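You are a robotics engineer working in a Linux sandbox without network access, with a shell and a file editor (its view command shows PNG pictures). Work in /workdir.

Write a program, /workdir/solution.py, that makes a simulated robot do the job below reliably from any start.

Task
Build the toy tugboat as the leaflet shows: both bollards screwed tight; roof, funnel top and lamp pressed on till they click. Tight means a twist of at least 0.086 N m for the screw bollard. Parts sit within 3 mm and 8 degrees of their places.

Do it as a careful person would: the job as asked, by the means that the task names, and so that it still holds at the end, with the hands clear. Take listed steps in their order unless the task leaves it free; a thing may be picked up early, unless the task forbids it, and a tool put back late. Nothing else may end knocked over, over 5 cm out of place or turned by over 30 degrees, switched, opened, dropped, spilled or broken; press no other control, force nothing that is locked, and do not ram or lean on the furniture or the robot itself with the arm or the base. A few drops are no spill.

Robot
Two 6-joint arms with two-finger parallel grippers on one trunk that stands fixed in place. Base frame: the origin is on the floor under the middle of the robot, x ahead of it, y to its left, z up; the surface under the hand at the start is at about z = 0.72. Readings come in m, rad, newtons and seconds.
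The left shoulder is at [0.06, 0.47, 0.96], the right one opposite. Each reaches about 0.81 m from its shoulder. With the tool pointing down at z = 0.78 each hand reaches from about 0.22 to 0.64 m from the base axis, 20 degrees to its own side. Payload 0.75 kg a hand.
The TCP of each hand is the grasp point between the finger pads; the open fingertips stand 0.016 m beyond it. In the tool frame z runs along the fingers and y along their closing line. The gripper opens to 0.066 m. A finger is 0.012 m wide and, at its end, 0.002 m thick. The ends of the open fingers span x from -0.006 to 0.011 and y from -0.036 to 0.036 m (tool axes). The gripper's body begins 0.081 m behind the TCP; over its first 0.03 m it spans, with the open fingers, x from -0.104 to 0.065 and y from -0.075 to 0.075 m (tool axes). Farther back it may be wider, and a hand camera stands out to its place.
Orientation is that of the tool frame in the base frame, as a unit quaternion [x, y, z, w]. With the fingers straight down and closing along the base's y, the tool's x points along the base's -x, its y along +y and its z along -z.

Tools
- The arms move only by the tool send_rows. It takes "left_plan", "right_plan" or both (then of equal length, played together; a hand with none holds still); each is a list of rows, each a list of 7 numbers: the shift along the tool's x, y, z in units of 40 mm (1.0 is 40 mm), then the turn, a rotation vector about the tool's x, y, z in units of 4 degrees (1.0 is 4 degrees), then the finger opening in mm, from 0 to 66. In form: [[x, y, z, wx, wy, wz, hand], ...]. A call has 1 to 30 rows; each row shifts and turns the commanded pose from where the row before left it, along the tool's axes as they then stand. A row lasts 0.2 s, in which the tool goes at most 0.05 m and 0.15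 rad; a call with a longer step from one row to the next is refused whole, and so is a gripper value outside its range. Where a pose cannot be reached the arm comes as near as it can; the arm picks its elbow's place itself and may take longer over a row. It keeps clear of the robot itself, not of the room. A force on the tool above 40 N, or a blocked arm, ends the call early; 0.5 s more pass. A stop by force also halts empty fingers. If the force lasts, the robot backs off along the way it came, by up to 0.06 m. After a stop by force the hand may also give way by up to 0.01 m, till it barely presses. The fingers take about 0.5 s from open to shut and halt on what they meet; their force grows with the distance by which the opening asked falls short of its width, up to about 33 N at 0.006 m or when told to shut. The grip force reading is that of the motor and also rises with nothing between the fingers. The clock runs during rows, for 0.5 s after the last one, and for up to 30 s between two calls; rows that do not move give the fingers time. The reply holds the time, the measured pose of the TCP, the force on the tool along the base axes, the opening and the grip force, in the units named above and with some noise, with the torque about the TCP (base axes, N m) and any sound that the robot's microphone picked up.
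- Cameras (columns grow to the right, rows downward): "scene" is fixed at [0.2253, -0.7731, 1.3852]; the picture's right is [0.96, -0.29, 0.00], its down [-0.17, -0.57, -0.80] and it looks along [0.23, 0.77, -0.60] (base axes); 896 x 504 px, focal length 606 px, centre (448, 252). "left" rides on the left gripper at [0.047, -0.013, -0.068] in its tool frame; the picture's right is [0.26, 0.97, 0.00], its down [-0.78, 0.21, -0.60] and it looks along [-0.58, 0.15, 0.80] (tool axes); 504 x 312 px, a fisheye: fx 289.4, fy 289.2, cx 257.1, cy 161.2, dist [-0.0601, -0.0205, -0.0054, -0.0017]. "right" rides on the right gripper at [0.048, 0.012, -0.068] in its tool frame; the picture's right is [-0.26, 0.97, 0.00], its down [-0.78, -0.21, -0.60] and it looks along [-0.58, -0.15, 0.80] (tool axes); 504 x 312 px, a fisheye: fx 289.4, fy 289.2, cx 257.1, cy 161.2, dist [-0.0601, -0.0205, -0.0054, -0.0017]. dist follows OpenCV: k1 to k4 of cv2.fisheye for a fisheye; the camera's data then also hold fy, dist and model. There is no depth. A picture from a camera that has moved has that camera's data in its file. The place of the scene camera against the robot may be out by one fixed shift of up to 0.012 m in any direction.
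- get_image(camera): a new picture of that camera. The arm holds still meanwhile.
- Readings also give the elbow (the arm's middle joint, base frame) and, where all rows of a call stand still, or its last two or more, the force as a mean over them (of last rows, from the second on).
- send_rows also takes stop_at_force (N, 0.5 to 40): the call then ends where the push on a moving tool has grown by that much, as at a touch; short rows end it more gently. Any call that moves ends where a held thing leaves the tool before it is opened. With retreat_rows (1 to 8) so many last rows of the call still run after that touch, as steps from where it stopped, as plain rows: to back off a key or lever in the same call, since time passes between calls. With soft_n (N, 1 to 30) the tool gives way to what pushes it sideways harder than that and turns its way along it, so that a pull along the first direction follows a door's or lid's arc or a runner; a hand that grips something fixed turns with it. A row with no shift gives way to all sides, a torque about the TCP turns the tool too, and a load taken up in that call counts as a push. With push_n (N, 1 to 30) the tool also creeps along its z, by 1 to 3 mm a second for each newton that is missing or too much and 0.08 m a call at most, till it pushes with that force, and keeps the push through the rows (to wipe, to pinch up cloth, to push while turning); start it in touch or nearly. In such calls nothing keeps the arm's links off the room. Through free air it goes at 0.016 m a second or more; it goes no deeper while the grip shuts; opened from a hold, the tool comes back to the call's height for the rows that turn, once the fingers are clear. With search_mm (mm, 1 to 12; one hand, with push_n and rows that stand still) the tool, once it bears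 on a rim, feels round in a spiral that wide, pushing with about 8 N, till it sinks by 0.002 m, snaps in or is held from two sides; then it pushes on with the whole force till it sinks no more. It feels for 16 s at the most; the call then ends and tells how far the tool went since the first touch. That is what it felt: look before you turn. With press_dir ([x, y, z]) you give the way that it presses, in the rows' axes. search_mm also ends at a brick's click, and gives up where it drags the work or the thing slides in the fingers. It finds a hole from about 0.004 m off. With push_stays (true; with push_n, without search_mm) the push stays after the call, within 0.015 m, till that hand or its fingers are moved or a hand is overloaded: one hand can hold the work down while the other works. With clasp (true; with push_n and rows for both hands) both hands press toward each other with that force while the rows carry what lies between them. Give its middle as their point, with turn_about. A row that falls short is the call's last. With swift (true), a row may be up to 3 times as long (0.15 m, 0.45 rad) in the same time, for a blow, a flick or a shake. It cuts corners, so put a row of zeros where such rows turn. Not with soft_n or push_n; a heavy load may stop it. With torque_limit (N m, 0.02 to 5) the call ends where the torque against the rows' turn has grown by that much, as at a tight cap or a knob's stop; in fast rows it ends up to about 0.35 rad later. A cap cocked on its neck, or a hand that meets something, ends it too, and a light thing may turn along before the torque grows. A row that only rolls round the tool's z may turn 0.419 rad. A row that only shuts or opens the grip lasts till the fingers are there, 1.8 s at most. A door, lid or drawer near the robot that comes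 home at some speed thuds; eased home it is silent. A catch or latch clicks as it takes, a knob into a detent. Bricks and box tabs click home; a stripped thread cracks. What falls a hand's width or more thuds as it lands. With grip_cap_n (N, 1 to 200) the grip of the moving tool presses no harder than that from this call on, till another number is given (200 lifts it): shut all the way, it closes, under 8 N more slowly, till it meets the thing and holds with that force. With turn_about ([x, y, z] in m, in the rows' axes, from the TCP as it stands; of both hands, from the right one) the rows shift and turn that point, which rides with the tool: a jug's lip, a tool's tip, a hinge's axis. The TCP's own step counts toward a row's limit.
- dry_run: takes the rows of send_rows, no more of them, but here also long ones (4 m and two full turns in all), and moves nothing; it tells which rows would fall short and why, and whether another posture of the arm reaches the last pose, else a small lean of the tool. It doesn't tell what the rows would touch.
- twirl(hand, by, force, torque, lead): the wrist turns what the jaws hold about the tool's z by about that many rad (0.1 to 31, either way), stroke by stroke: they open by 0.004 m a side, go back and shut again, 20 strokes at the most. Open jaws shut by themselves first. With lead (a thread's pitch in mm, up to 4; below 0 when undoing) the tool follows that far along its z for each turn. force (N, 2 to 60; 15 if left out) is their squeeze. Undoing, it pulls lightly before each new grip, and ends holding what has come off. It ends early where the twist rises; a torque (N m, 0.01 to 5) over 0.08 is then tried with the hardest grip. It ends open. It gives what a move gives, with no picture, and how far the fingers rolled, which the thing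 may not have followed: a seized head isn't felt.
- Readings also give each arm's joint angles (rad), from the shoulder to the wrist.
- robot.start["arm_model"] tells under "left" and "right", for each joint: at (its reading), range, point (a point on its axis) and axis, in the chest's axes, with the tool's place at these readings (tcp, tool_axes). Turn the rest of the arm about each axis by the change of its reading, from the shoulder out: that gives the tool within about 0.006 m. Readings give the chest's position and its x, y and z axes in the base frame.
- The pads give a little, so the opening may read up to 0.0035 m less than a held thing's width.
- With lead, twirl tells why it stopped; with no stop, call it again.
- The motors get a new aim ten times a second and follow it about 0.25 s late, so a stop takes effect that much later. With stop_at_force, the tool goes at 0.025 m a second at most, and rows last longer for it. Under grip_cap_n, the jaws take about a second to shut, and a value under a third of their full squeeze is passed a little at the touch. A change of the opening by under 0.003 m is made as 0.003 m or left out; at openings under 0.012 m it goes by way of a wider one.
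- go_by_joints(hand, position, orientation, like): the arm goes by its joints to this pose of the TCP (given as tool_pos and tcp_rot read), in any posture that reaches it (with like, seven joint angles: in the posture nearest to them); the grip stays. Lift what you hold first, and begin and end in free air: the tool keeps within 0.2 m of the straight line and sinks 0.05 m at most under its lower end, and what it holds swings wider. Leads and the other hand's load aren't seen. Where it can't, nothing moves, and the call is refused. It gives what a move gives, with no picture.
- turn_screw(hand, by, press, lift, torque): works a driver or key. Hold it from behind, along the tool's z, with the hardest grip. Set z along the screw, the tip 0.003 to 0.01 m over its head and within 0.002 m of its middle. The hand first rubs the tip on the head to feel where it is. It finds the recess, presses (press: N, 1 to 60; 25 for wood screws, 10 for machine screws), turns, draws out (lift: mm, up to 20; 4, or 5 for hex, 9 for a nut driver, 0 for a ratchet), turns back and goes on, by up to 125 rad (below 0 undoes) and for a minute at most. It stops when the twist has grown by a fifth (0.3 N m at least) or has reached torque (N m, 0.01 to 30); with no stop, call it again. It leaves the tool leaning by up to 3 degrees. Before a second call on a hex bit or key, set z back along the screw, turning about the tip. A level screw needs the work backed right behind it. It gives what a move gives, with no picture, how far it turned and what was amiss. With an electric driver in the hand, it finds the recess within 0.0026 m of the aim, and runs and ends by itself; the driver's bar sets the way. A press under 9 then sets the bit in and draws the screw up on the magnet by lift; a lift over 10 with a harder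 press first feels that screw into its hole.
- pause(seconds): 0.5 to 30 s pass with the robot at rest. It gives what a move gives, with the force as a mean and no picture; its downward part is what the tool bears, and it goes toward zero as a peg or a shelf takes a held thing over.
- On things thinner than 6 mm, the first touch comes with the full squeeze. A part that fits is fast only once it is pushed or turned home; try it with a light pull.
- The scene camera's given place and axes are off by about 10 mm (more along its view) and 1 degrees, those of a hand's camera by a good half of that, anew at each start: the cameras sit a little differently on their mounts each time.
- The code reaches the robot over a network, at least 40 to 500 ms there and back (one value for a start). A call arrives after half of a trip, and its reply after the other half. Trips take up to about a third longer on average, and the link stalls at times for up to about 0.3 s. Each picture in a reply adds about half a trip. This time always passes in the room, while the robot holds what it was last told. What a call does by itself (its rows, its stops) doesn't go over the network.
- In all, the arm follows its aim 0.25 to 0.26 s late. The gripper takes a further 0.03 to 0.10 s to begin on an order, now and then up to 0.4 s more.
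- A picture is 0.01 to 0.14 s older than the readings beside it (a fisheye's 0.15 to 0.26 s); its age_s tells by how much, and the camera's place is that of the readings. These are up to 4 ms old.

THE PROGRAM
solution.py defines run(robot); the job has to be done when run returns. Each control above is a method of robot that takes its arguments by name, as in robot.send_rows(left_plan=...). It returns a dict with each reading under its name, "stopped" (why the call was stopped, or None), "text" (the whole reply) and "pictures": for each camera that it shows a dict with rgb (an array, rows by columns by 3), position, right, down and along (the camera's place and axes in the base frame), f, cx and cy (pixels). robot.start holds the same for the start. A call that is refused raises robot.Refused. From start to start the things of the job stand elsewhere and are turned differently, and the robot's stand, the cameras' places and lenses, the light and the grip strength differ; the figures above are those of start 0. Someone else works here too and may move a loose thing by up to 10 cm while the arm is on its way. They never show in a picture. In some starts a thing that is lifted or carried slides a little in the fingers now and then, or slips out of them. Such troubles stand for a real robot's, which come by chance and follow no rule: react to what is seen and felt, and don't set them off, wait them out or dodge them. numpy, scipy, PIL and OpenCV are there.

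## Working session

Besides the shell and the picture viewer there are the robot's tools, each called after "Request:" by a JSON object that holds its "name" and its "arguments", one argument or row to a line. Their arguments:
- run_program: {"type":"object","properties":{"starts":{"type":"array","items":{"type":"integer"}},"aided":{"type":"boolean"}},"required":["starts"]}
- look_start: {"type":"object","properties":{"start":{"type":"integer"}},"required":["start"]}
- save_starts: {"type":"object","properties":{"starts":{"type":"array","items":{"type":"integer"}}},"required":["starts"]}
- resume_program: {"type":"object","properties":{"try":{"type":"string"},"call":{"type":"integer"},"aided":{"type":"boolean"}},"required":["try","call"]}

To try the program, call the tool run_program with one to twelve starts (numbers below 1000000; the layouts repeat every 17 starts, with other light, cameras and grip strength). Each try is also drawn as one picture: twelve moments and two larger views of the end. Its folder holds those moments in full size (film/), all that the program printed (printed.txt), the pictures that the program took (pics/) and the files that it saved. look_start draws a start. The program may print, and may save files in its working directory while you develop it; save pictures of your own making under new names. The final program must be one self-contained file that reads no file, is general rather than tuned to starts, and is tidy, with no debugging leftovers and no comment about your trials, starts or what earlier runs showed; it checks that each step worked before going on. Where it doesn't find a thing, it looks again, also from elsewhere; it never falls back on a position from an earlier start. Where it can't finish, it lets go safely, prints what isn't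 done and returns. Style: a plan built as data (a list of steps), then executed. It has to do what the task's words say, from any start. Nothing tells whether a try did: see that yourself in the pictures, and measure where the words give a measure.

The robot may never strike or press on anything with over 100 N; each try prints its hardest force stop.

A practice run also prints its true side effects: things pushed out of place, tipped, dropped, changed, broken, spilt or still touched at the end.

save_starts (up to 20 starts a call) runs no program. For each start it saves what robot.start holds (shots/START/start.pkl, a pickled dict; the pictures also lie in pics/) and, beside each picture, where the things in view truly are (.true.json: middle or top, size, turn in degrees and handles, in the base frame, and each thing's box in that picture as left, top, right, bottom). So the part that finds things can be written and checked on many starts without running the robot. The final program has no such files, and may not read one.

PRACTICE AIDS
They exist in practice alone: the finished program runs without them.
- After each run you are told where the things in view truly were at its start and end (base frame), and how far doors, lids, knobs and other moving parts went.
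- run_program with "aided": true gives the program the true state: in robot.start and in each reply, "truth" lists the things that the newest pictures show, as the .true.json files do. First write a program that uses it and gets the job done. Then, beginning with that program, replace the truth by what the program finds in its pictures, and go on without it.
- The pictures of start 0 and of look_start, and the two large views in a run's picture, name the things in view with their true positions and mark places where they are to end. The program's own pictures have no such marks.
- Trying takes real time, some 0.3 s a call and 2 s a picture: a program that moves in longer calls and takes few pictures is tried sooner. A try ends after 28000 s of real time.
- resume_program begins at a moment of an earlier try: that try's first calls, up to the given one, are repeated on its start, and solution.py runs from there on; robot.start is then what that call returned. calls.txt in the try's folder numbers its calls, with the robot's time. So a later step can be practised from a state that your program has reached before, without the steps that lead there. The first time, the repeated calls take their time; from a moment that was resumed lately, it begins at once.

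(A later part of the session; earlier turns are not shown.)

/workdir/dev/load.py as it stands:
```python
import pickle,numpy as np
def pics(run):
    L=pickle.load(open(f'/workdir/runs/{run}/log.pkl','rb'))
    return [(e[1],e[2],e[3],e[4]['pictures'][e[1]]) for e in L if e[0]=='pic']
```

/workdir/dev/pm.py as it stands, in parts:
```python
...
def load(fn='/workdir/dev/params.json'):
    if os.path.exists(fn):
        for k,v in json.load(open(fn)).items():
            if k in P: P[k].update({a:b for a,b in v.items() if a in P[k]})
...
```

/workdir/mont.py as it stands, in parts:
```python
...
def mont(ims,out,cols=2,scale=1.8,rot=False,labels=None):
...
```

```bash
cd /workdir; cat dev/pm.py; cat dev/params.json | head -c 4000; echo; cat dev/rec.py; cat mont.py; cat dev/draw.py
```

```text
from geo import *
class D(dict):
    __getattr__=dict.__getitem__
def mirror(half): return np.array([(x,-y) for x,y in half]+[(x,y) for x,y in half[::-1]])
def ring3(o,z): return np.column_stack([o,np.full(len(o),z)])
def disc(r,n=20): a=np.arange(n)*2*np.pi/n; return np.column_stack([r*np.cos(a),r*np.sin(a)])
def at(x=0,y=0,z=0,rot=None): return frame((x,y,z),rot)
def side(k,d,along=0,z=0):
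    """frame on a vertical wall whose normal has heading k*90 deg"""
    return frame(rot=rot_z(k*np.pi/2))@frame((d,along,z),np.array([[0,0,1.],[1,0,0],[0,1,0]]))
def inset(o,d):
    o=np.asarray(o,float); t=unit(np.roll(o,-1,0)-o); n=np.c_[-t[:,1],t[:,0]]; m=np.roll(n,1,0)
    return o+d*(n+m)/(1+(n*m).sum(1))[:,None]
P={}
B={}
def model(**kw):
    def deco(f): P[f.__name__]=D(kw); B[f.__name__]=f; return f
    return deco
def boat(p): return mirror([(p.x0,p.y0),(p.x1,p.w),(p.x2,p.w),(p.x3,p.y3),(p.x4,p.y4),(p.x5,p.y5),(p.x7,p.y7)])
@model(x0=-135,y0=46,x1=-121,w=58,x2=25,x3=58,y3=54,x4=86,y4=45,x5=109,y5=32,x7=135,y7=4,t=4,ha=-110,hb=105,hr=4.5,pa=-49,pb=43,pw=23,ph=19,gx=-80,gy=35,gr=6.5,gh=16,cx=70,cy=28,ci=11,co=13.5,ch=10)
def deck(p):
    s=Shape().prism(boat(p),0,p.t,'tan').box((p.pa,p.pb),(-p.pw,p.pw),(p.t,p.ph),'tan')
    for x in (p.ha,p.hb): s.patch(disc(p.hr),at(x,0,p.t),'hole')
    for k in (-1,1):
        s.turned([(p.gr,p.t),(p.gr,p.gh)],'tan',at(p.gx,k*p.gy))
        s.tube(p.ci,p.co,p.t,p.ch,'tan',at(p.cx,k*p.cy))
    return s
@model(x0=-135,y0=46,x1=-121,w=58,x2=25,x3=58,y3=54,x4=86,y4=45,x5=109,y5=32,x7=135,y7=4,h=45,wall=3,fl=18,flare=2,bx=0.9,by=0.85,ha=-110,hb=105,pr=6,ph=44,sr=4,sh=62,st=65,str=2,ka=-42.5,kb=20,ki=15.5,ko=18,kh=22,
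       fy=28,fw=3,f0=-178,fz0=28,fz1=38,fb=-171,fc=-161,fd=-154,fh=48)
def hull(p):
    o=boat(p); s=Shape()
    s.loft([ring3(o*(p.bx,p.by),0),ring3(o,p.h),ring3(inset(o,p.wall),p.h),ring3(inset(o,p.wall+p.flare),p.fl)],'red')
    for x in (p.ha,p.hb):
        s.turned([(p.pr,p.fl),(p.pr,p.ph)],'red',at(x))
        s.turned([(p.sr,p.ph),(p.sr,p.sh),(p.str,p.st)],'white',at(x))
    sq=np.array([(-1,-1),(1,-1),(1,1),(-1,1.)])
    for x in (p.ka,p.kb):
        s.loft([ring3(sq*r+(x,0),z) for r,z in ((p.ko,p.fl),(p.ko,p.kh),(p.ki,p.kh),(p.ki,p.fl))],'red',(False,False))
    for k in (-1,1):
        y=(k*p.fy-p.fw,k*p.fy+p.fw)
        s.box((p.f0,p.x0+5),y,(p.fz0,p.fz1),'red').box((p.f0,p.fb),y,(p.fz1,p.fh),'red').box((p.fc,p.fd),y,(p.fz1,p.fh),'red')
    return s
@model(a=340,b=170,t=3)
def board(p): return Shape().box((-p.a,p.a),(-p.b,p.b),(-p.t,0),'teal')
@model(a=14,h=20)
def weight(p): return Shape().box((-p.a,p.a),(-p.a,p.a),(0,p.h),'steel')
@model(i=6.5,o=15,h=14)
def red(p): return Shape().tube(p.i,p.o,0,p.h,'red')
@model(i=6.5,o=15,h=14)
def white(p): return Shape().tube(p.i,p.o,0,p.h,'white')
@model(r=10,h=28,a=6,b=8,c=20,d=22)
def barrel(p): return Shape().turned([(p.r,z) for z in (0,p.a,p.b,p.c,p.d,p.h)],['brown','hoop','brown','hoop','brown'])
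@model(i=7.4,o=16,h=10.6,c=3)
def life(p):
    pr=[]
    for k,(x,z) in enumerate(((p.o-p.c,p.c),(p.o-p.c,p.h-p.c),(p.i+p.c,p.h-p.c),(p.i+p.c,p.c))):
        pr+=[(x+p.c*np.sin(a),z-p.c*np.cos(a)) for a in (k+np.array([0,0.5,1]))*np.pi/2]
    return Shape().turned(pr+pr[:1],'orange',caps=(False,False),smooth=True)
@model(r0=8,z0=6,r2=13,z2=19)
def bollard(p): return Shape().turned([(p.r0,0),(p.r0,p.z0),(p.r2,p.z0),(p.r2,p.z2),(p.r2-4,p.z2+1.2),(2,20)],'black')
@model(a=50,b=28,z1=12,h=36,px=-25,pr=5.5,ph=80,tr=4,th=87,qa=8,qb=42,qw=20,qh=42,wz=24,wr=5,w0=-33,wd=22)
def cabin(p):
    o=np.array([(-p.a,-p.b),(p.a,-p.b),(p.a,p.b),(-p.a,p.b)])
    s=Shape().loft([ring3(o,z) for z in (0,p.z1,p.h)],['blue','white'])
    s.box((p.qa,p.qb),(-p.qw,p.qw),(p.h,p.qh),'white')
    s.turned([(p.pr,p.h),(p.pr,p.ph),(p.tr,p.ph),(p.tr,p.th-1.5),(p.tr-1.5,p.th)],'white',at(p.px))
    for k in (1,3):
        for i in range(4): s.patch(disc(p.wr),side(k,p.b,(p.w0+i*p.wd)*(k-2),p.wz),'glass')
    return s
@model(a=21,b=24,h=32,ta=18.5,tb=21.5,th=36,z0=16,z1=27,a0=2,a1=17,b0=2,b1=20)
def house(p):
    s=Shape().box((-p.a,p.a),(-p.b,p.b),(0,p.h),'yellow').box((-p.ta,p.ta),(-p.tb,p.tb),(p.h,p.th),'yellow')
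    for k in range(4):
        d,u,v=(p.a,p.b0,p.b1) if k%2==0 else (p.b,p.a0,p.a1)
        for x0,x1 in ((u,v),(-v,-u)): s.patch([(x0,p.z0),(x1,p.z0),(x1,p.z1),(x0,p.z1)],side(k,d),'glass')
    return s
@model(a=23,b=26,h=10,x=0,i=7.5,o=10.5,t=22)
def roof(p): return Shape().box((-p.a,p.a),(-p.b,p.b),(0,p.h),'blue').tube(p.i,p.o,p.h,p.t,'blue',at(p.x))
@model(r=16,h=17,i=13,d=13)
def cap(p): return Shape().turned([(p.r,0),(p.r,p.h),(p.i,p.h),(p.i,p.d)],'black')
@model(r0=7,z0=24,r1=4,z1=56,r2=2.7,z2=66)
def mast(p): return Shape().turned([(p.r0,0),(p.r0,p.z0),(p.r1,p.z0),(p.r1,p.z1),(p.r2,p.z1),(p.r2,p.z2-1.5),(p.r2-1.2,p.z2)],'white')
@model(i=4.7,o=7,h=18,tip=32,w=0.8,z0=2,z1=17,zt=10)
def pennant(p):
    return Shape().tube(p.i,p.o,0,p.h,'green').prism([(p.o-0.5,p.z0),(p.tip,p.zt),(p.o-0.5,p.z1)],-p.w,p.w,'green',at(rot=rot_x(np.pi/2)))
@model(r=7,h=9,R=7,c=12,top=19,i=3)
def lamp(p):
    prof=[(p.r,0),(p.r,p.h),(p.R,p.h+0.01)]+[(p.R*np.cos(a),p.c+(p.top-p.c)*np.sin(a)) for a in np.linspace(0,1.4,6)]
    s=Shape().turned(prof[:2],'orange').turned(prof[2:],'amber',smooth=True)
    return s
@model(r=23,w=23,t=2.5,ar=3,al=33,bt=1,br=23)
def wheel(p):
    s=Shape(); ax=rot_x(np.pi/2)
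    a=(np.arange(8)+0.5)*np.pi/4; o=np.c_[np.cos(a),np.sin(a)]*p.r/np.cos(np.pi/8)
    s.prism(o,-p.w,-p.w+p.t,'yellow',at(rot=ax)).prism(o,p.w-p.t,p.w,'yellow',at(rot=ax))
    s.turned([(p.ar,-p.al),(p.ar,-p.w)],'white',at(rot=ax)).turned([(p.ar,p.w),(p.ar,p.al)],'white',at(rot=ax))
    for k in range(4): s.box((-p.br,p.br),(-p.w+p.t,p.w-p.t),(-p.bt,p.bt),'yellow',at(rot=rot_y((k+0.5)*np.pi/4)))
    return s
import json,os
def load(fn='/workdir/dev/params.json'):
    if os.path.exists(fn):
        for k,v in json.load(open(fn)).items():
            if k in P: P[k].update({a:b for a,b in v.items() if a in P[k]})
def save(fn='/workdir/dev/params.json'): json.dump(P,open(fn,'w'))
def shape(n): return B[n](P[n]).done()
{"deck": {"x0": -135.09676705257982, "y0": 48.187192944436745, "x1": -119.15922112072121, "w": 57.71328953804398, "x2": 27.939204461209034, "x3": 64.80405366382222, "y3": 53.12056547017035, "x4": 95.0558250320802, "y4": 43.044422136610926, "x5": 120.03060321963943, "y5": 26.049931479670818, "x7": 135.05478061023084, "y7": 7.01384616030693, "t": 5.859197813493336, "ha": -108.94653490606963, "hb": 104.99239187478935, "hr": 4.556096268251634, "pa": -44.99432268511558, "pb": 45.32733719774577, "pw": 23.121756357541177, "ph": 18.512540960717946, "gx": -75.76382233156545, "gy": 35.16809294190693, "gr": 6.866837166897726, "gh": 17.008518608920358, "cx": 71.08857027952527, "cy": 28.966657296855757, "ci": 10.46177142639203, "co": 13.45253611134713, "ch": 12.326544325358695}, "hull": {"x0": -135.28452396468194, "y0": 48.142956439999075, "x1": -116.97050444310331, "w": 57.332687300990784, "x2": 26.77677017748629, "x3": 63.07451757252535, "y3": 52.94718800010285, "x4": 93.19479365623842, "y4": 43.093217061994046, "x5": 118.16300117514302, "y5": 26.504082004559955, "x7":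 133.54978888998434, "y7": 7.407289306899978, "h": 43.39471381042882, "wall": 4.241317147201982, "fl": 18.18512550551632, "flare": 2.8771467947477785, "bx": 0.8942615039397315, "by": 0.7864923479629327, "ha": -109.50109937155374, "hb": 104.02783819647054, "pr": 6.9297320615707845, "ph": 43.876624011074824, "sr": 4.003341671120676, "sh": 62.00131096007325, "st": 63.91048806163309, "str": 3.023881215683696, "ka": -45.578250722138954, "kb": 19.281439889778085, "ki": 14.815191697208117, "ko": 17.665245842731444, "kh": 22.642381359284478, "fy": 27.561473449894578, "fw": 3.879968006505557, "f0": -177.4457666300193, "fz0": 21.980186184869538, "fz1": 32.09220599041261, "fb": -169.8522549034139, "fc": -161.31671407015335, "fd": -153.84797672433834, "fh": 42.300683482435595}, "board": {"a": 349.19670343720634, "b": 179.14015920464087, "t": 7.599631850637358}, "weight": {"a": 13.840636025322391, "h": 19.238244814731814}, "red": {"i": 6.493575638170277, "o": 14.773639168318775, "h": 13.574905325120694}, "white": {"i": 6.513326217226762, "o": 14.882280012897425, "h": 13.482082844922719}, "barrel": {"r": 9.711466824982526, "h": 27.518644226369975, "a": 6.945362057001109, "b": 9.562057625608391, "c": 17.206209085563238, "d": 19.593026625249017}, "life": {"i": 8.011317835655026, "o": 16.027701609444048, "h": 11.504651495987215, "c": 3.2449104225011287}, "bollard": {"r0": 8.532751802027992, "z0": 7.450148287020129, "r2": 12.571455742162685, "z2": 17.827776360942863}, "cabin": {"a": 49.851243866540266, "b": 27.831626023097257, "z1": 14.370441821672534, "h": 35.33932808042756, "px": -26.129863940293674, "pr": 5.751989890020769, "ph": 77.61253533679952, "tr": 4.513821131047285, "th": 86.78044520032947, "qa": 10.83815055134678, "qb": 43.10104402299747, "qw": 19.085635349116515, "qh": 42.480105878504254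, "wz": 24.84566328362022, "wr": 5.871132986881082, "w0": -33.91954479994537, "wd": 22.609641982951334}, "house": {"a": 20.978568998401794, "b": 23.904384594347096, "h": 30.108557386617257, "ta": 18.408321393906945, "tb": 21.346771060477707, "th": 35.412569923303955, "z0": 15.882918796465331, "z1": 27.958266680949695, "a0": 1.6842794758594861, "a1": 16.831226653706377, "b0": 1.9428882438103712, "b1": 19.233878995737506}, "roof": {"a": 22.80174085310203, "b": 25.747841853848684, "h": 10.585671299427592, "x": 0.00848436902244737, "i": 7.309325624129719, "o": 10.58873689377906, "t": 22.27191164413861}, "cap": {"r": 15.771624455669484, "h": 16.58391472562085, "i": 12.48599716003434, "d": 12.362334139044144}, "mast": {"r0": 7.008462191993641, "z0": 26.043671231073827, "r1": 3.64146828311515, "z1": 57.1702493205271, "r2": 2.234916779038206, "z2": 66.74482376793537}, "pennant": {"i": 4.150501346977999, "o": 6.984933102058735, "h": 17.62766005618628, "tip": 31.720084354617633, "w": 1.0195775530899793, "z0": 0.2587561268161184, "z1": 17.99967341680189, "zt": 9.220423538937892}, "lamp": {"r": 7.081322261306
import pickle,numpy as np,os
class Rec:
    """records calls; rgb is left to the run's pics folder"""
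    def __init__(s,robot):
        s.robot=robot; s.start=robot.start; s.Refused=robot.Refused; s.n=0; s.f=open('rec.pkl','wb'); s._put('start',{},robot.start)
    def _put(s,name,kw,r):
        r=dict(r)
        if 'pictures' in r: r['pictures']={c:{k:v for k,v in p.items() if k!='rgb'} for c,p in r['pictures'].items()}
        pickle.dump((s.n,name,kw,r),s.f); s.f.flush()
    def note(s,*a): pickle.dump((s.n,'note',a,{}),s.f); s.f.flush()
    def __getattr__(s,name):
        def f(**kw):
            s.n+=1; r=getattr(s.robot,name)(**kw); s._put(name,kw,r); return r
        return f
def records(run):
    out=[]
    with open(f'/workdir/runs/{run}/rec.pkl','rb') as f:
        while True:
            try: out.append(pickle.load(f))
            except Exception: return out
import cv2,numpy as np,sys
def mont(ims,out,cols=2,scale=1.8,rot=False,labels=None):
    L=[]
    for i,im in enumerate(ims):
        if isinstance(im,str): im=cv2.imread(im)
        if rot: im=im[::-1,::-1]
        im=cv2.resize(np.ascontiguousarray(im),None,fx=scale,fy=scale,interpolation=cv2.INTER_CUBIC)
        if labels: cv2.putText(im,str(labels[i]),(4,16),0,0.55,(0,255,255),1,cv2.LINE_AA)
        L.append(im)
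    h=max(i.shape[0] for i in L); w=max(i.shape[1] for i in L)
    L=[np.pad(i,((0,h-i.shape[0]),(0,w-i.shape[1]),(0,0))) for i in L]
    while len(L)%cols: L.append(L[0]*0)
    cv2.imwrite(out,np.vstack([np.hstack(L[k:k+cols]) for k in range(0,len(L),cols)]))
if __name__=='__main__':
    import os
    mont(sys.argv[4:],sys.argv[1],int(sys.argv[2]),float(sys.argv[3]),labels=[os.path.basename(p) for p in sys.argv[4:]])
from vis import *
def overlay(pic,camera,bodies,wanted=None,scale=2,reach=None,spacing=2.0,guard=None):
    im=cv2.resize(np.ascontiguousarray(np.clip(pic.rgb,0,255).astype(np.uint8)[:,:,::-1]),None,fx=scale,fy=scale,interpolation=cv2.INTER_CUBIC)
    if wanted is None: wanted=range(len(bodies))
    for e in expected_edges(pic,camera,bodies,wanted,spacing,guard):
        if reach: match_edges(pic,e,reach)
        for i,p in enumerate(e.pixels):
            q=((p+0.5)*scale-0.5)
            col=(0,255,0)
            if reach: col=(0,0,255) if e.weight[i]==0 else (0,255,0) if abs(e.offset[i])<0.7 else (255,0,255)
            x,y=int(round(q[0])),int(round(q[1]))
            im[y,x]=col
            if scale>=3: im[y:y+2,x:x+2]=col
    return im
def synth(pic,camera,bodies):
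    u,v=np.meshgrid(np.arange(pic.size[0]),np.arange(pic.size[1]))
    d,o,c=render(camera,bodies,pic.rays(np.c_[u.ravel(),v.ravel()]))
    return np.clip(c,0,255).reshape(pic.size[1],pic.size[0],3).astype(np.uint8)[:,:,::-1]
def ortho(pic,camera,T,xr,yr,res):
    """view of plane z=0 of frame T; image right = +x, up = +y"""
    xs=np.arange(xr[0],xr[1],res); ys=np.arange(yr[1],yr[0],-res)
    X,Y=np.meshgrid(xs,ys); P=np.stack([X,Y,0*X],-1)
    px=pic.project(carry(inverse(camera)@T,P)).astype(np.float32)
    return cv2.remap(np.clip(pic.rgb,0,255).astype(np.uint8)[:,:,::-1].copy(),px,None,cv2.INTER_CUBIC)
def grid(im,xr,yr,res,step=0.01):
    im=im.copy()
    for x in np.arange(np.ceil(xr[0]/step)*step,xr[1],step):
        u=int(round((x-xr[0])/res)); cv2.putText(im,str(int(round(x*1000))),(u-10,12),0,0.35,(0,255,255),1)
        for y in np.arange(np.ceil(yr[0]/step)*step,yr[1],step):
            v=int(round((yr[1]-y)/res)); cv2.drawMarker(im,(u,v),(255,255,0),cv2.MARKER_CROSS,3)
    for y in np.arange(np.ceil(yr[0]/step)*step,yr[1],step):
        cv2.putText(im,str(int(round(y*1000))),(0,int(round((yr[1]-y)/res))+4),0,0.35,(0,255,255),1)
    return im
```

```bash
cd /workdir; cat solution.py | tail -80; cat dev/t9.py; cat dev/ba2.py; python3 -c "
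import json
d=json.load(open('shots/0/pics/000_scene.true.json'))
print(json.dumps(d)[:3000])
"
```

```text
import sys; sys.path[:0]=['/workdir/src','/workdir/dev']
from arm import *
from rec import Rec
def run(robot):
    robot=Rec(robot); link=Link(robot); rad=np.radians; rng=np.random.default_rng(1); tip=np.array([0.003,0,0.02])
    for a in link.arms: a.get_in_step()
    for a,o in (link.arms,link.arms[::-1]):
        o.follow(o.path_to(o.joints,o.joints_at(frame([0.33,-0.45*o.mirror,1.0],tool_turn(0,0)))))
        n=0
        while n<7:
            p=np.array([rng.uniform(0.4,0.58),-a.mirror*rng.uniform(-0.08,0.15),rng.uniform(0.86,0.9)])
            G=frame(p,tool_turn(a.bearing(p)+rng.uniform(-0.5,0.5),rad(rng.uniform(0,35))))
            if not(a.reaches(G) and a.reaches(shifted(G,UP*0.04))): continue
            n+=1; q=a.joints_at(shifted(G,UP*0.04))
            def note(tag,g): robot.note(tag,a.offset(g,tip),vector_of(a.pose[:3,:3]@g[:3,:3].T),a.joints,a.learnt.copy())
            a.follow(a.path_to(a.joints,q)); note('big',shifted(G,UP*0.04))
            a.slide(shifted(G,UP*0.012)); note('slide',shifted(G,UP*0.012))
            a.steer(shifted(G,UP*0.005),tip); note('steer',shifted(G,UP*0.005))
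            for k in range(4): a.steer(shifted(G,UP*0.002),tip); note('trim',shifted(G,UP*0.002))
            for z in (-2,-6,-10): a.steer(shifted(G,UP*z*MM),tip); note('down',shifted(G,UP*z*MM))
            a.slide(shifted(G,UP*0.02)); note('up',shifted(G,UP*0.02))
from load import *; from draw import *; import kin, pickle, sys; sys.path.insert(0,'..'); from mont import mont
np.set_printoptions(linewidth=200,suppress=True,legacy='1.25')
P=[p for p in pics('005_start16') if p[1]=='finger']
F=dict(z=15.8,a=-1.2,b=7.9,sa=0.39,sb=0.197,i=0.0,si=0.112,o=1.3,so=0.455,top=27,i2=7.5,h0=21.5,h1=24.2,h2=26.5,h3=27,h4=25.8,h5=23.3,h6=18.8,h7=18.8)
def finger(p,s):
    rings=[]
    for k,z in enumerate([p['z'],-38,-42,-45,-48,-51,-54,-57,-59,-81]):
        d=15.8-z; a=p['a']-p['sa']*min(d,68); b=p['b']+p['sb']*d if k<2 else p[f'h{k-2}']
        i=p['i']+p['si']*d if k<3 else p['i']+p['si']*57.8+(p['i2']-6.5)*min(1,(-42-z)/17); o=p['o']+p['so']*d if k<2 else p['top']
        y0,y1=(i,o) if s>0 else (-o,-i)
        rings.append(np.array([(a,y0,z),(b,y0,z),(b,y1,z),(a,y1,z)]))
    return Shape().loft(rings[::-1],'finger')
kinm={'right':[-3.73,2.54,-8.41,-0.7,-0.21,0.04],'left':[6.96,-0.96,9.32,-0.46,-0.06,1.24]}
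nom={'right':nudge(np.array([0.0476,0.0126,-0.0676,-0.44904,-0.58338,1.75911])),'left':nudge(np.array([0.0476,-0.0126,-0.0676,-0.54501,-0.4185,1.26277]))}
U=np.array([MM]*3+[np.pi/180]*3)
Mk={h:nom[h]@nudge(np.array(kinm[h])*U) for h in nom}; M=dict(Mk); M['right']=pickle.load(open('M16.pkl','rb'))
D=[(p[0],Picture(p[3]),p[2][p[0]+'_opening']) for p in P if p[2][p[0]+'_opening']>0.004]
ks=list(F)
for reach in (12,8,6,4,3,3,2,2):
    S={s:finger(F,s).done() for s in(-1,1)}
    dV={s:np.array([(np.array(finger({**F,k:F[k]+0.001},s).vertices)*MM-S[s].vertices)/0.001 for k in ks]) for s in S}
    N=12+len(ks); H=np.zeros((N,N)); g=np.zeros(N); ms=[]
    for h,pic,o in D:
        bodies=[(S[s],frame((0,s*o/2,0))) for s in(-1,1)]; c=6*(h=='left')
        for e in expected_edges(pic,M[h],bodies,(0,1),2):
            e=e.only(e.border); s=2*e.body-1; match_edges(pic,e,reach); local=inverse(M[h])@bodies[e.body][1]
            m,J,w=edge_terms(pic,local,e,max(0.6,reach*0.35)); gc=J[:,:3]@local[:3,:3].T; Jc=-np.hstack([gc,cross(carry(local,e.points),gc)])
            ed=S[s].edges[e.edge]; dP=dV[s][:,ed[:,0]]*(1-e.fraction)[:,None]+dV[s][:,ed[:,1]]*e.fraction[:,None]
            Ja=np.hstack([Jc,np.einsum('kni,ni->nk',dP,J[:,:3])]); ii=np.r_[c:c+6,12:N]
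            H[np.ix_(ii,ii)]+=Ja.T@(Ja*w[:,None]); g[ii]+=Ja.T@(w*m); ms+=list(np.abs(m[e.weight>0]))
    for h in M:
        c=6*(h=='left'); W=np.diag(1/(U*[1,1,1,.3,.3,.3])**2)*3; H[c:c+6,c:c+6]+=W; g[c:c+6]+=W@step_of(inverse(Mk[h])@M[h])
    H[12:,12:]+=np.eye(len(ks))*1
    x=-np.linalg.solve(H,g)
    for h in M: M[h]=M[h]@nudge(x[6*(h=='left'):][:6])
    for k,v in zip(ks,x[12:]): F[k]+=v
    print(reach,np.median(ms),np.mean(np.array(ms)<0.7),[(step_of(M[h]@inverse(Mk[h]))/U).round(2) for h in M])
print({k:round(v,3) for k,v in F.items()})
pickle.dump((F,M),open('finger.pkl','wb'))
S={s:finger(F,s).done() for s in(-1,1)}
mont([overlay(pic,M[h],[(S[s],frame((0,s*o/2,0))) for s in(-1,1)],reach=2,scale=3) for h,pic,o in [D[i] for i in(0,5,8,13)]],'../v/a.png',2,0.65)
from ba import *
import sys
def freedom(n,T):
    """local twist basis (6,k)"""
    Rt=T[:3,:3].T; cols=[np.r_[Rt[:,0],0,0,0],np.r_[Rt[:,1],0,0,0]]
    if n in('board','hull','deck','weight','cabin','house','pennant','wheel','roof','lamp'): cols.append(np.r_[0,0,0,Rt[:,2]])
    if n=='wheel': cols+= [np.r_[0,0,0,0,1,0],np.r_[Rt[:,2],0,0,0]]
    if n=='lamp': cols+=[np.r_[Rt[:,2],0,0,0]]
    return np.array(cols,float).T
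def bundle(D,W,W0,reaches,fixed=(),verbose=True,only=None):
  for reach in reaches:
    S={n:pm.shape(n) for n in pm.B}
    dV={}; idx={}; N=6*len(D)
    bidx=[]
    for n,T in W: k=freedom(n,T).shape[1]; bidx.append(np.arange(N,N+k)); N+=k
    for n in pm.B:
        ks=[k for k in pm.P[n] if (n,k) not in fixed and n not in fixed]
        d=[]
        for k in ks:
            p=pm.D(pm.P[n]); p[k]+=0.01; d.append((np.array(pm.B[n](p).vertices)*MM-S[n].vertices)/0.01)
        dV[n]=(ks,np.array(d).reshape(len(ks),len(S[n].vertices),3)); idx[n]=np.arange(N,N+len(ks)); N+=len(ks)
    bodies=[(S[n],T) for n,T in W]
    H=np.zeros((N,N)); g=np.zeros(N); stat={}
    for i,pic in enumerate(D):
        want=[j for j in range(len(W)) if not(pic.hand=='right' and j==13)]
        tot=[0,1e-9]
        for e in expected_edges(pic,pic.cam,bodies,want,3,pic.guard):
            if len(e.depth)==0: continue
            match_edges(pic,e,reach); n,T=W[e.body]
            local=inverse(pic.cam)@T
            m,J,w=edge_terms(pic,local,e,max(0.6,reach*0.35))
            gc=J[:,:3]@local[:3,:3].T
            Jc=-np.hstack([gc,cross(carry(local,e.points),gc)])
            ed=S[n].edges[e.edge]; dP=dV[n][1][:,ed[:,0]]*(1-e.fraction)[:,None]+dV[n][1][:,ed[:,1]]*e.fraction[:,None]
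            Jall=np.hstack([Jc,J@freedom(n,T),np.einsum('kni,ni->nk',dP,J[:,:3])])
            ii=np.r_[6*i:6*i+6,bidx[e.body],idx[n]]
            H[np.ix_(ii,ii)]+=Jall.T@(Jall*w[:,None]); g[ii]+=Jall.T@(w*m)
            s=stat.setdefault(n,[0,0,[]]); good=((np.abs(m)<0.7)&(e.weight>0)).sum(); s[0]+=good; s[1]+=len(m); s[2]+=list(np.abs(m[e.weight>0])); tot[0]+=good; tot[1]+=len(m)
        pic.quality=tot[0]/tot[1]
        H[6*i:6*i+6,6*i:6*i+6]+=np.diag([1e5]*3+[3e3]*3)
    for j,(n,T) in enumerate(W):
        k=len(bidx[j]); H[bidx[j],bidx[j]]+=1e5
        if n in('deck','weight','cabin','house','red','white','mast','barrel','wheel','roof','cap','bollard'):
            H[bidx[j][:2],bidx[j][:2]]+=3e7; g[bidx[j][:2]]+=3e7*(T[:2,3]-W0[j][1][:2,3])
    for n in idx: H[idx[n],idx[n]]+=3.0*np.array([1e4 if k in('bx','by') else 1 for k in dV[n][0]])
    x=-np.linalg.solve(H,g)*1.3
    for i,pic in enumerate(D): pic.cam=pic.cam@nudge(x[6*i:6*i+6])
    for j,w in enumerate(W): w[1]=w[1]@nudge(freedom(*w)@x[bidx[j]])
    for n in idx:
        for k,v in zip(dV[n][0],x[idx[n]]): pm.P[n][k]+=float(v)
    if verbose: print(reach,' '.join(f'{n}:{s[0]/s[1]:.2f}/{np.median(s[2]):.2f}' for n,s in stat.items()),flush=True)
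def state():
    D=dataset(); del D[54]; pm.load()
    cams,W=pickle.load(open('state.pkl','rb'))
    for p,c in zip(D,cams): p.cam=c
    return D,W
def store(D,W): pickle.dump(([p.cam for p in D],W),open('state.pkl','wb')); pm.save()
def show():
    for n,p in pm.P.items(): print(n,' '.join(f'{k}={v:.2f}' for k,v in p.items()))
if __name__=='__main__':
    D=dataset(); W=world16()
    for p,(c,q) in zip(D,pickle.load(open('cams0.pkl','rb'))): p.cam=c
    del D[54]
    bundle(D,W,world16(),(12,12,8,8,6,6,4,4))
    S={n:pm.shape(n) for n in pm.B}; bodies=[(S[n],T) for n,T in W]
    for p in D:
        if p.quality<0.4:
            c=p.cam; near=[o for o in D if o.hand==p.hand and o.quality>0.5]
            p.cam=p.given@nudge(np.median([step_of(inverse(o.given)@o.cam) for o in near],0)); q=fitcam(p,bodies,(16,12,8,5,3)); print(p.tag,round(p.quality,2),round(q,2))
    bundle(D,W,world16(),(4,3,3,2,2,2))
    store(D,W); show()
{"time_s": 0.0, "things": [{"name": "ballast weight", "centre": [0.657, 0.278, 0.738], "size": [0.028, 0.028, 0.02], "yaw": -46.0, "tilt": 0, "foot_top_z": [0.728, 0.748], "box": [488, 175, 506, 191]}, {"name": "ballast weight", "centre": [0.437, 0.101, 0.738], "size": [0.028, 0.028, 0.02], "yaw": 76.0, "tilt": 0, "foot_top_z": [0.728, 0.748], "box": [411, 239, 427, 257]}, {"name": "toy tug deck", "centre": [0.405, -0.065, 0.737], "size": [0.27, 0.116, 0.019], "yaw": -89.0, "tilt": 0, "foot_top_z": [0.728, 0.747], "box": [375, 258, 474, 377]}, {"name": "toy tug cabin", "centre": [0.643, -0.291, 0.771], "size": [0.1, 0.056, 0.087], "yaw": 94.0, "tilt": 0, "foot_top_z": [0.728, 0.815], "box": [598, 339, 679, 418]}, {"name": "wheelhouse", "centre": [0.535, -0.27, 0.746], "size": [0.042, 0.048, 0.036], "yaw": -88.0, "tilt": 0, "foot_top_z": [0.728, 0.764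], "box": [536, 361, 583, 407]}, {"name": "red funnel ring", "centre": [0.399, -0.253, 0.735], "size": [0.03, 0.03, 0.014], "yaw": 101.0, "tilt": 0, "foot_top_z": [0.728, 0.742], "box": [450, 390, 473, 414]}, {"name": "white funnel ring", "centre": [0.462, -0.255, 0.735], "size": [0.03, 0.03, 0.014], "yaw": 86.0, "tilt": 0, "foot_top_z": [0.728, 0.742], "box": [494, 381, 517, 404]}, {"name": "red funnel ring", "centre": [0.614, -0.373, 0.735], "size": [0.03, 0.03, 0.014], "yaw": -7.0, "tilt": 0, "foot_top_z": [0.728, 0.742], "box": [637, 421, 663, 447]}, {"name": "toy mast", "centre": [0.375, -0.292, 0.761], "size": [0.014, 0.014, 0.066], "yaw": -83.0, "tilt": 0, "foot_top_z": [0.728, 0.794], "box": [448, 398, 459, 437]}, {"name": "pennant", "centre": [0.366, -0.332, 0.737], "size": [0.039, 0.014, 0.018], "yaw": 140.0, "tilt": 0, "foot_top_z": [0.728, 0.746], "box": [441, 443, 471, 462]}, {"name": "life ring", "centre": [0.408, 0.252, 0.733], "size": [0.032, 0.032, 0.011], "yaw": -85.0, "tilt": 0, "foot_top_z": [0.728, 0.739], "box": [377, 203, 393, 215]}, {"name": "toy barrel", "centre": [0.519, 0.124, 0.742], "size": [0.02, 0.02, 0.028], "yaw": -102.0, "tilt": 0, "foot_top_z": [0.728, 0.756], "box": [453, 223, 464, 240]}, {"name": "life ring", "centre": [0.47, 0.157, 0.733], "size": [0.032, 0.032, 0.011], "yaw": 39.0, "tilt": 0, "foot_top_z": [0.728, 0.739], "box": [420, 223, 437, 237]}, {"name": "toy barrel", "centre": [0.37, 0.118, 0.742], "size": [0.02, 0.02, 0.028], "yaw": -95.0, "tilt": 0, "foot_top_z": [0.728, 0.756], "box": [374, 238, 386, 256]}, {"name": "paddle wheel", "centre": [0.61, 0.18, 0.751], "size": [0.046, 0.066, 0.046], "yaw": -76.0, "tilt": 0, "foot_top_z": [0.728, 0.774], "box": [477, 189, 510, 220]}, {"name": "screw bollard", "centre": [0.475, 0.266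, 0.738], "size": [0.026, 0.026, 0.02], "yaw": 16.0, "tilt": 0, "foot_top_z": [0.728, 0.748], "box": [409, 192, 422, 205]}]}
```

View /workdir/start0/pics/000_scene.png

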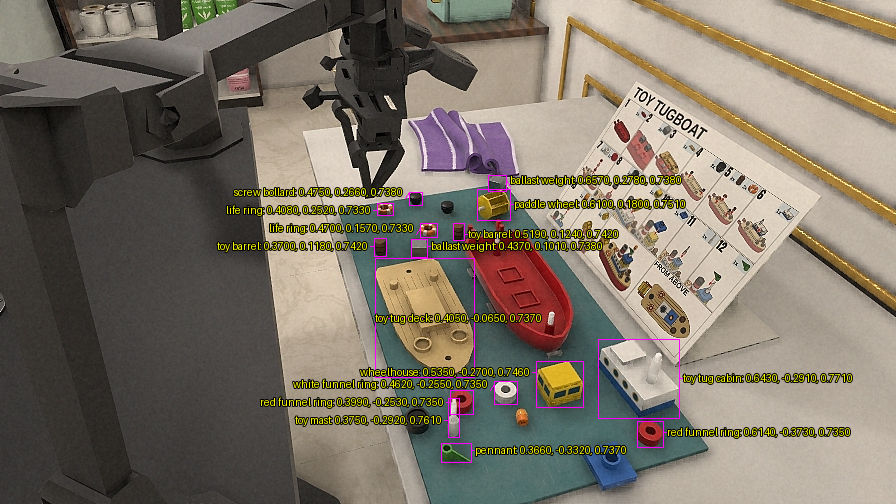

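```bash
cd /workdir; ls runs/004_start16/pics | tr '\n' ' '; echo; python3 - <<'E'
import glob,cv2
from mont import mont
f=sorted(glob.glob('runs/004_start16/pics/*_right.png'))
print(len(f))
mont(f[-12:],'v/a.png',3,1.0,labels=[x[-13:] for x in f[-12:]])
E
```

```text
000_left.json 000_left.png 000_right.json 000_right.png 000_scene.json 000_scene.png 006_right.json 006_right.png 012_right.json 012_right.png 018_right.json 018_right.png 023_right.json 023_right.png 026_right.json 026_right.png 029_right.json 029_right.png 035_right.json 035_right.png 041_right.json 041_right.png 046_right.json 046_right.png 049_right.json 049_right.png 052_right.json 052_right.png 058_right.json 058_right.png 064_right.json 064_right.png 069_right.json 069_right.png 071_right.json 071_right.png 077_right.json 077_right.png 079_right.json 079_right.png 082_right.json 082_right.png 084_right.json 084_right.png 089_right.json 089_right.png 095_right.json 095_right.png 102_right.json 102_right.png 104_right.json 104_right.png 106_right.json 106_right.png 111_right.json 111_right.png 117_right.json 117_right.png 123_right.json 123_right.png 126_right.json 126_right.png 128_right.json 128_right.png 134_right.json 134_right.png 138_right.json 138_right.png 143_right.json 143_right.png 145_right.json 145_right.png 147_right.json 147_right.png 152_right.json 152_right.png 156_right.json 156_right.png 161_right.json 161_right.png 165_right.json 165_right.png 167_right.json 167_right.png 171_right.json 171_right.png 174_right.json 174_right.png 177_right.json 177_right.png 180_right.json 180_right.png 182_right.json 182_right.png 185_right.json 185_right.png 190_right.json 190_right.png 194_right.json 194_right.png 196_right.json 196_right.png 198_right.json 198_right.png 204_right.json 204_right.png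 208_right.json 208_right.png 213_right.json 213_right.png 215_right.json 215_right.png 217_right.json 217_right.png 221_right.json 221_right.png 
56
```

View /workdir/v/a.png

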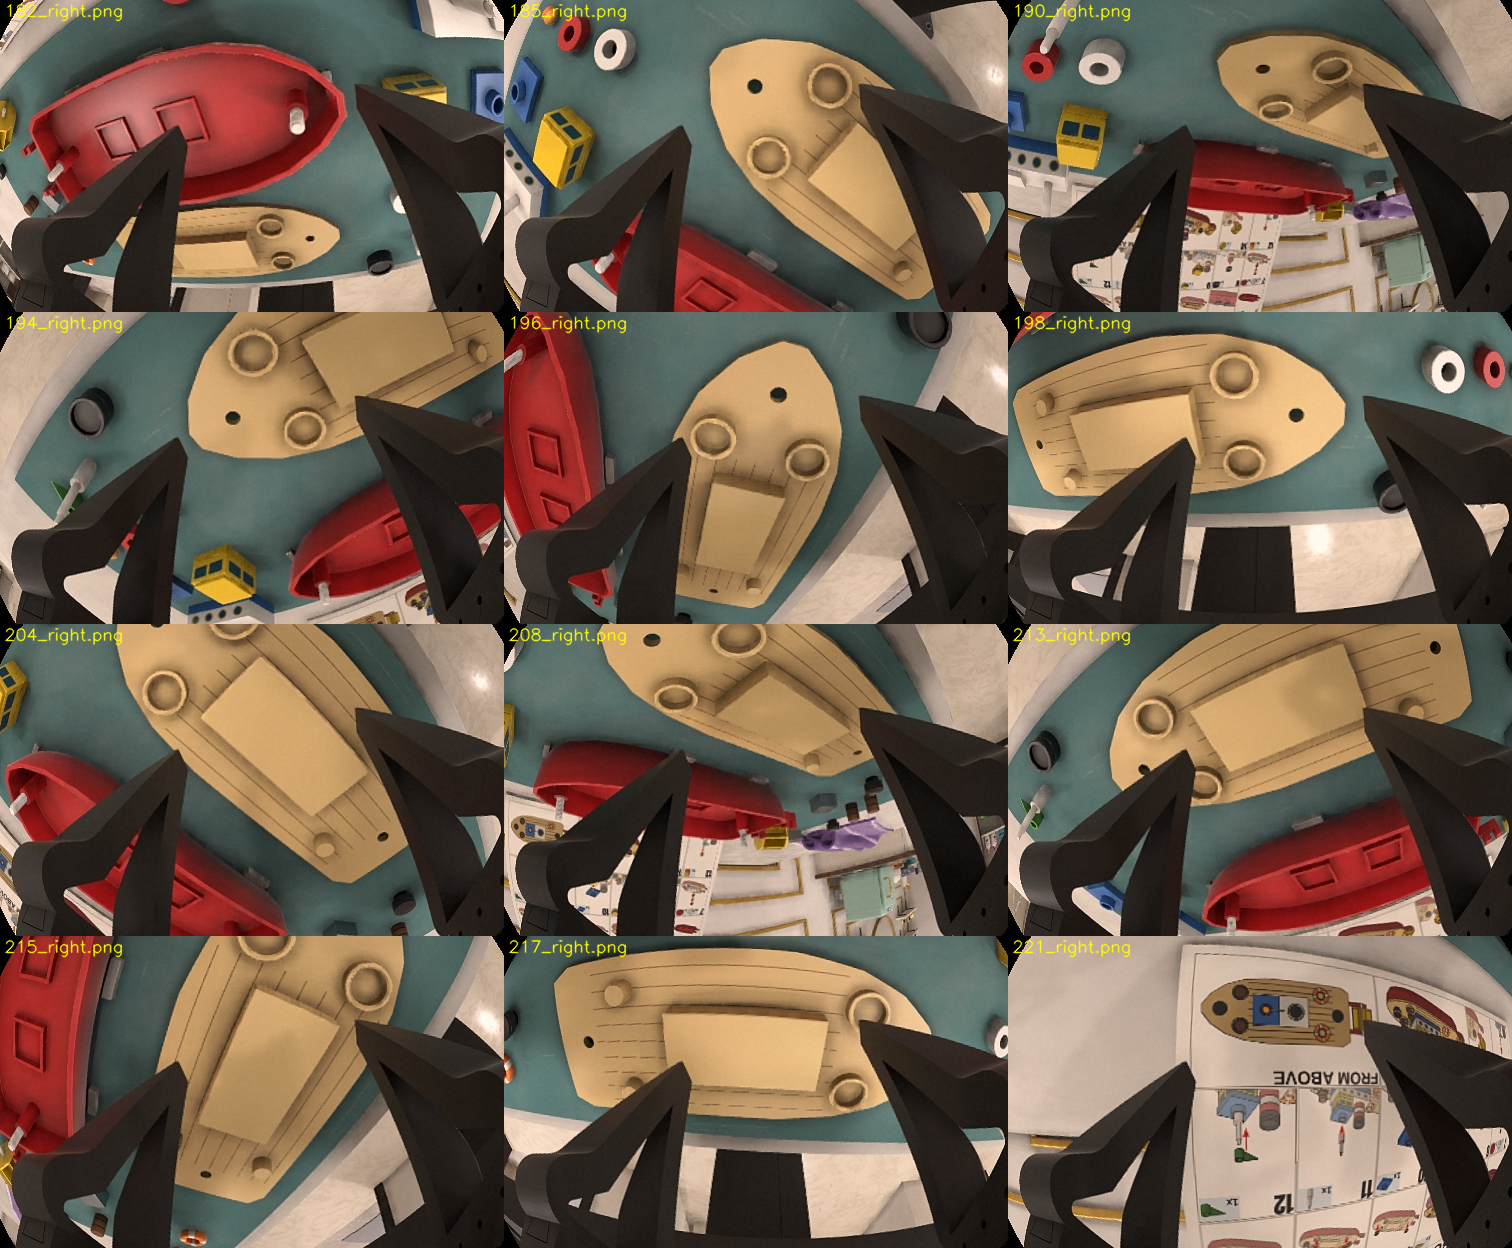

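```bash
cd /workdir; python3 - <<'E'
import glob,cv2,numpy as np
a=cv2.imread('runs/004_start16/pics/221_right.png')[::-1,::-1]
a=cv2.resize(a[40:312,100:340],None,fx=4.5,fy=4.5,interpolation=cv2.INTER_LANCZOS4)
cv2.imwrite('v/a.png',a)
E
```

```text
(no output)
```

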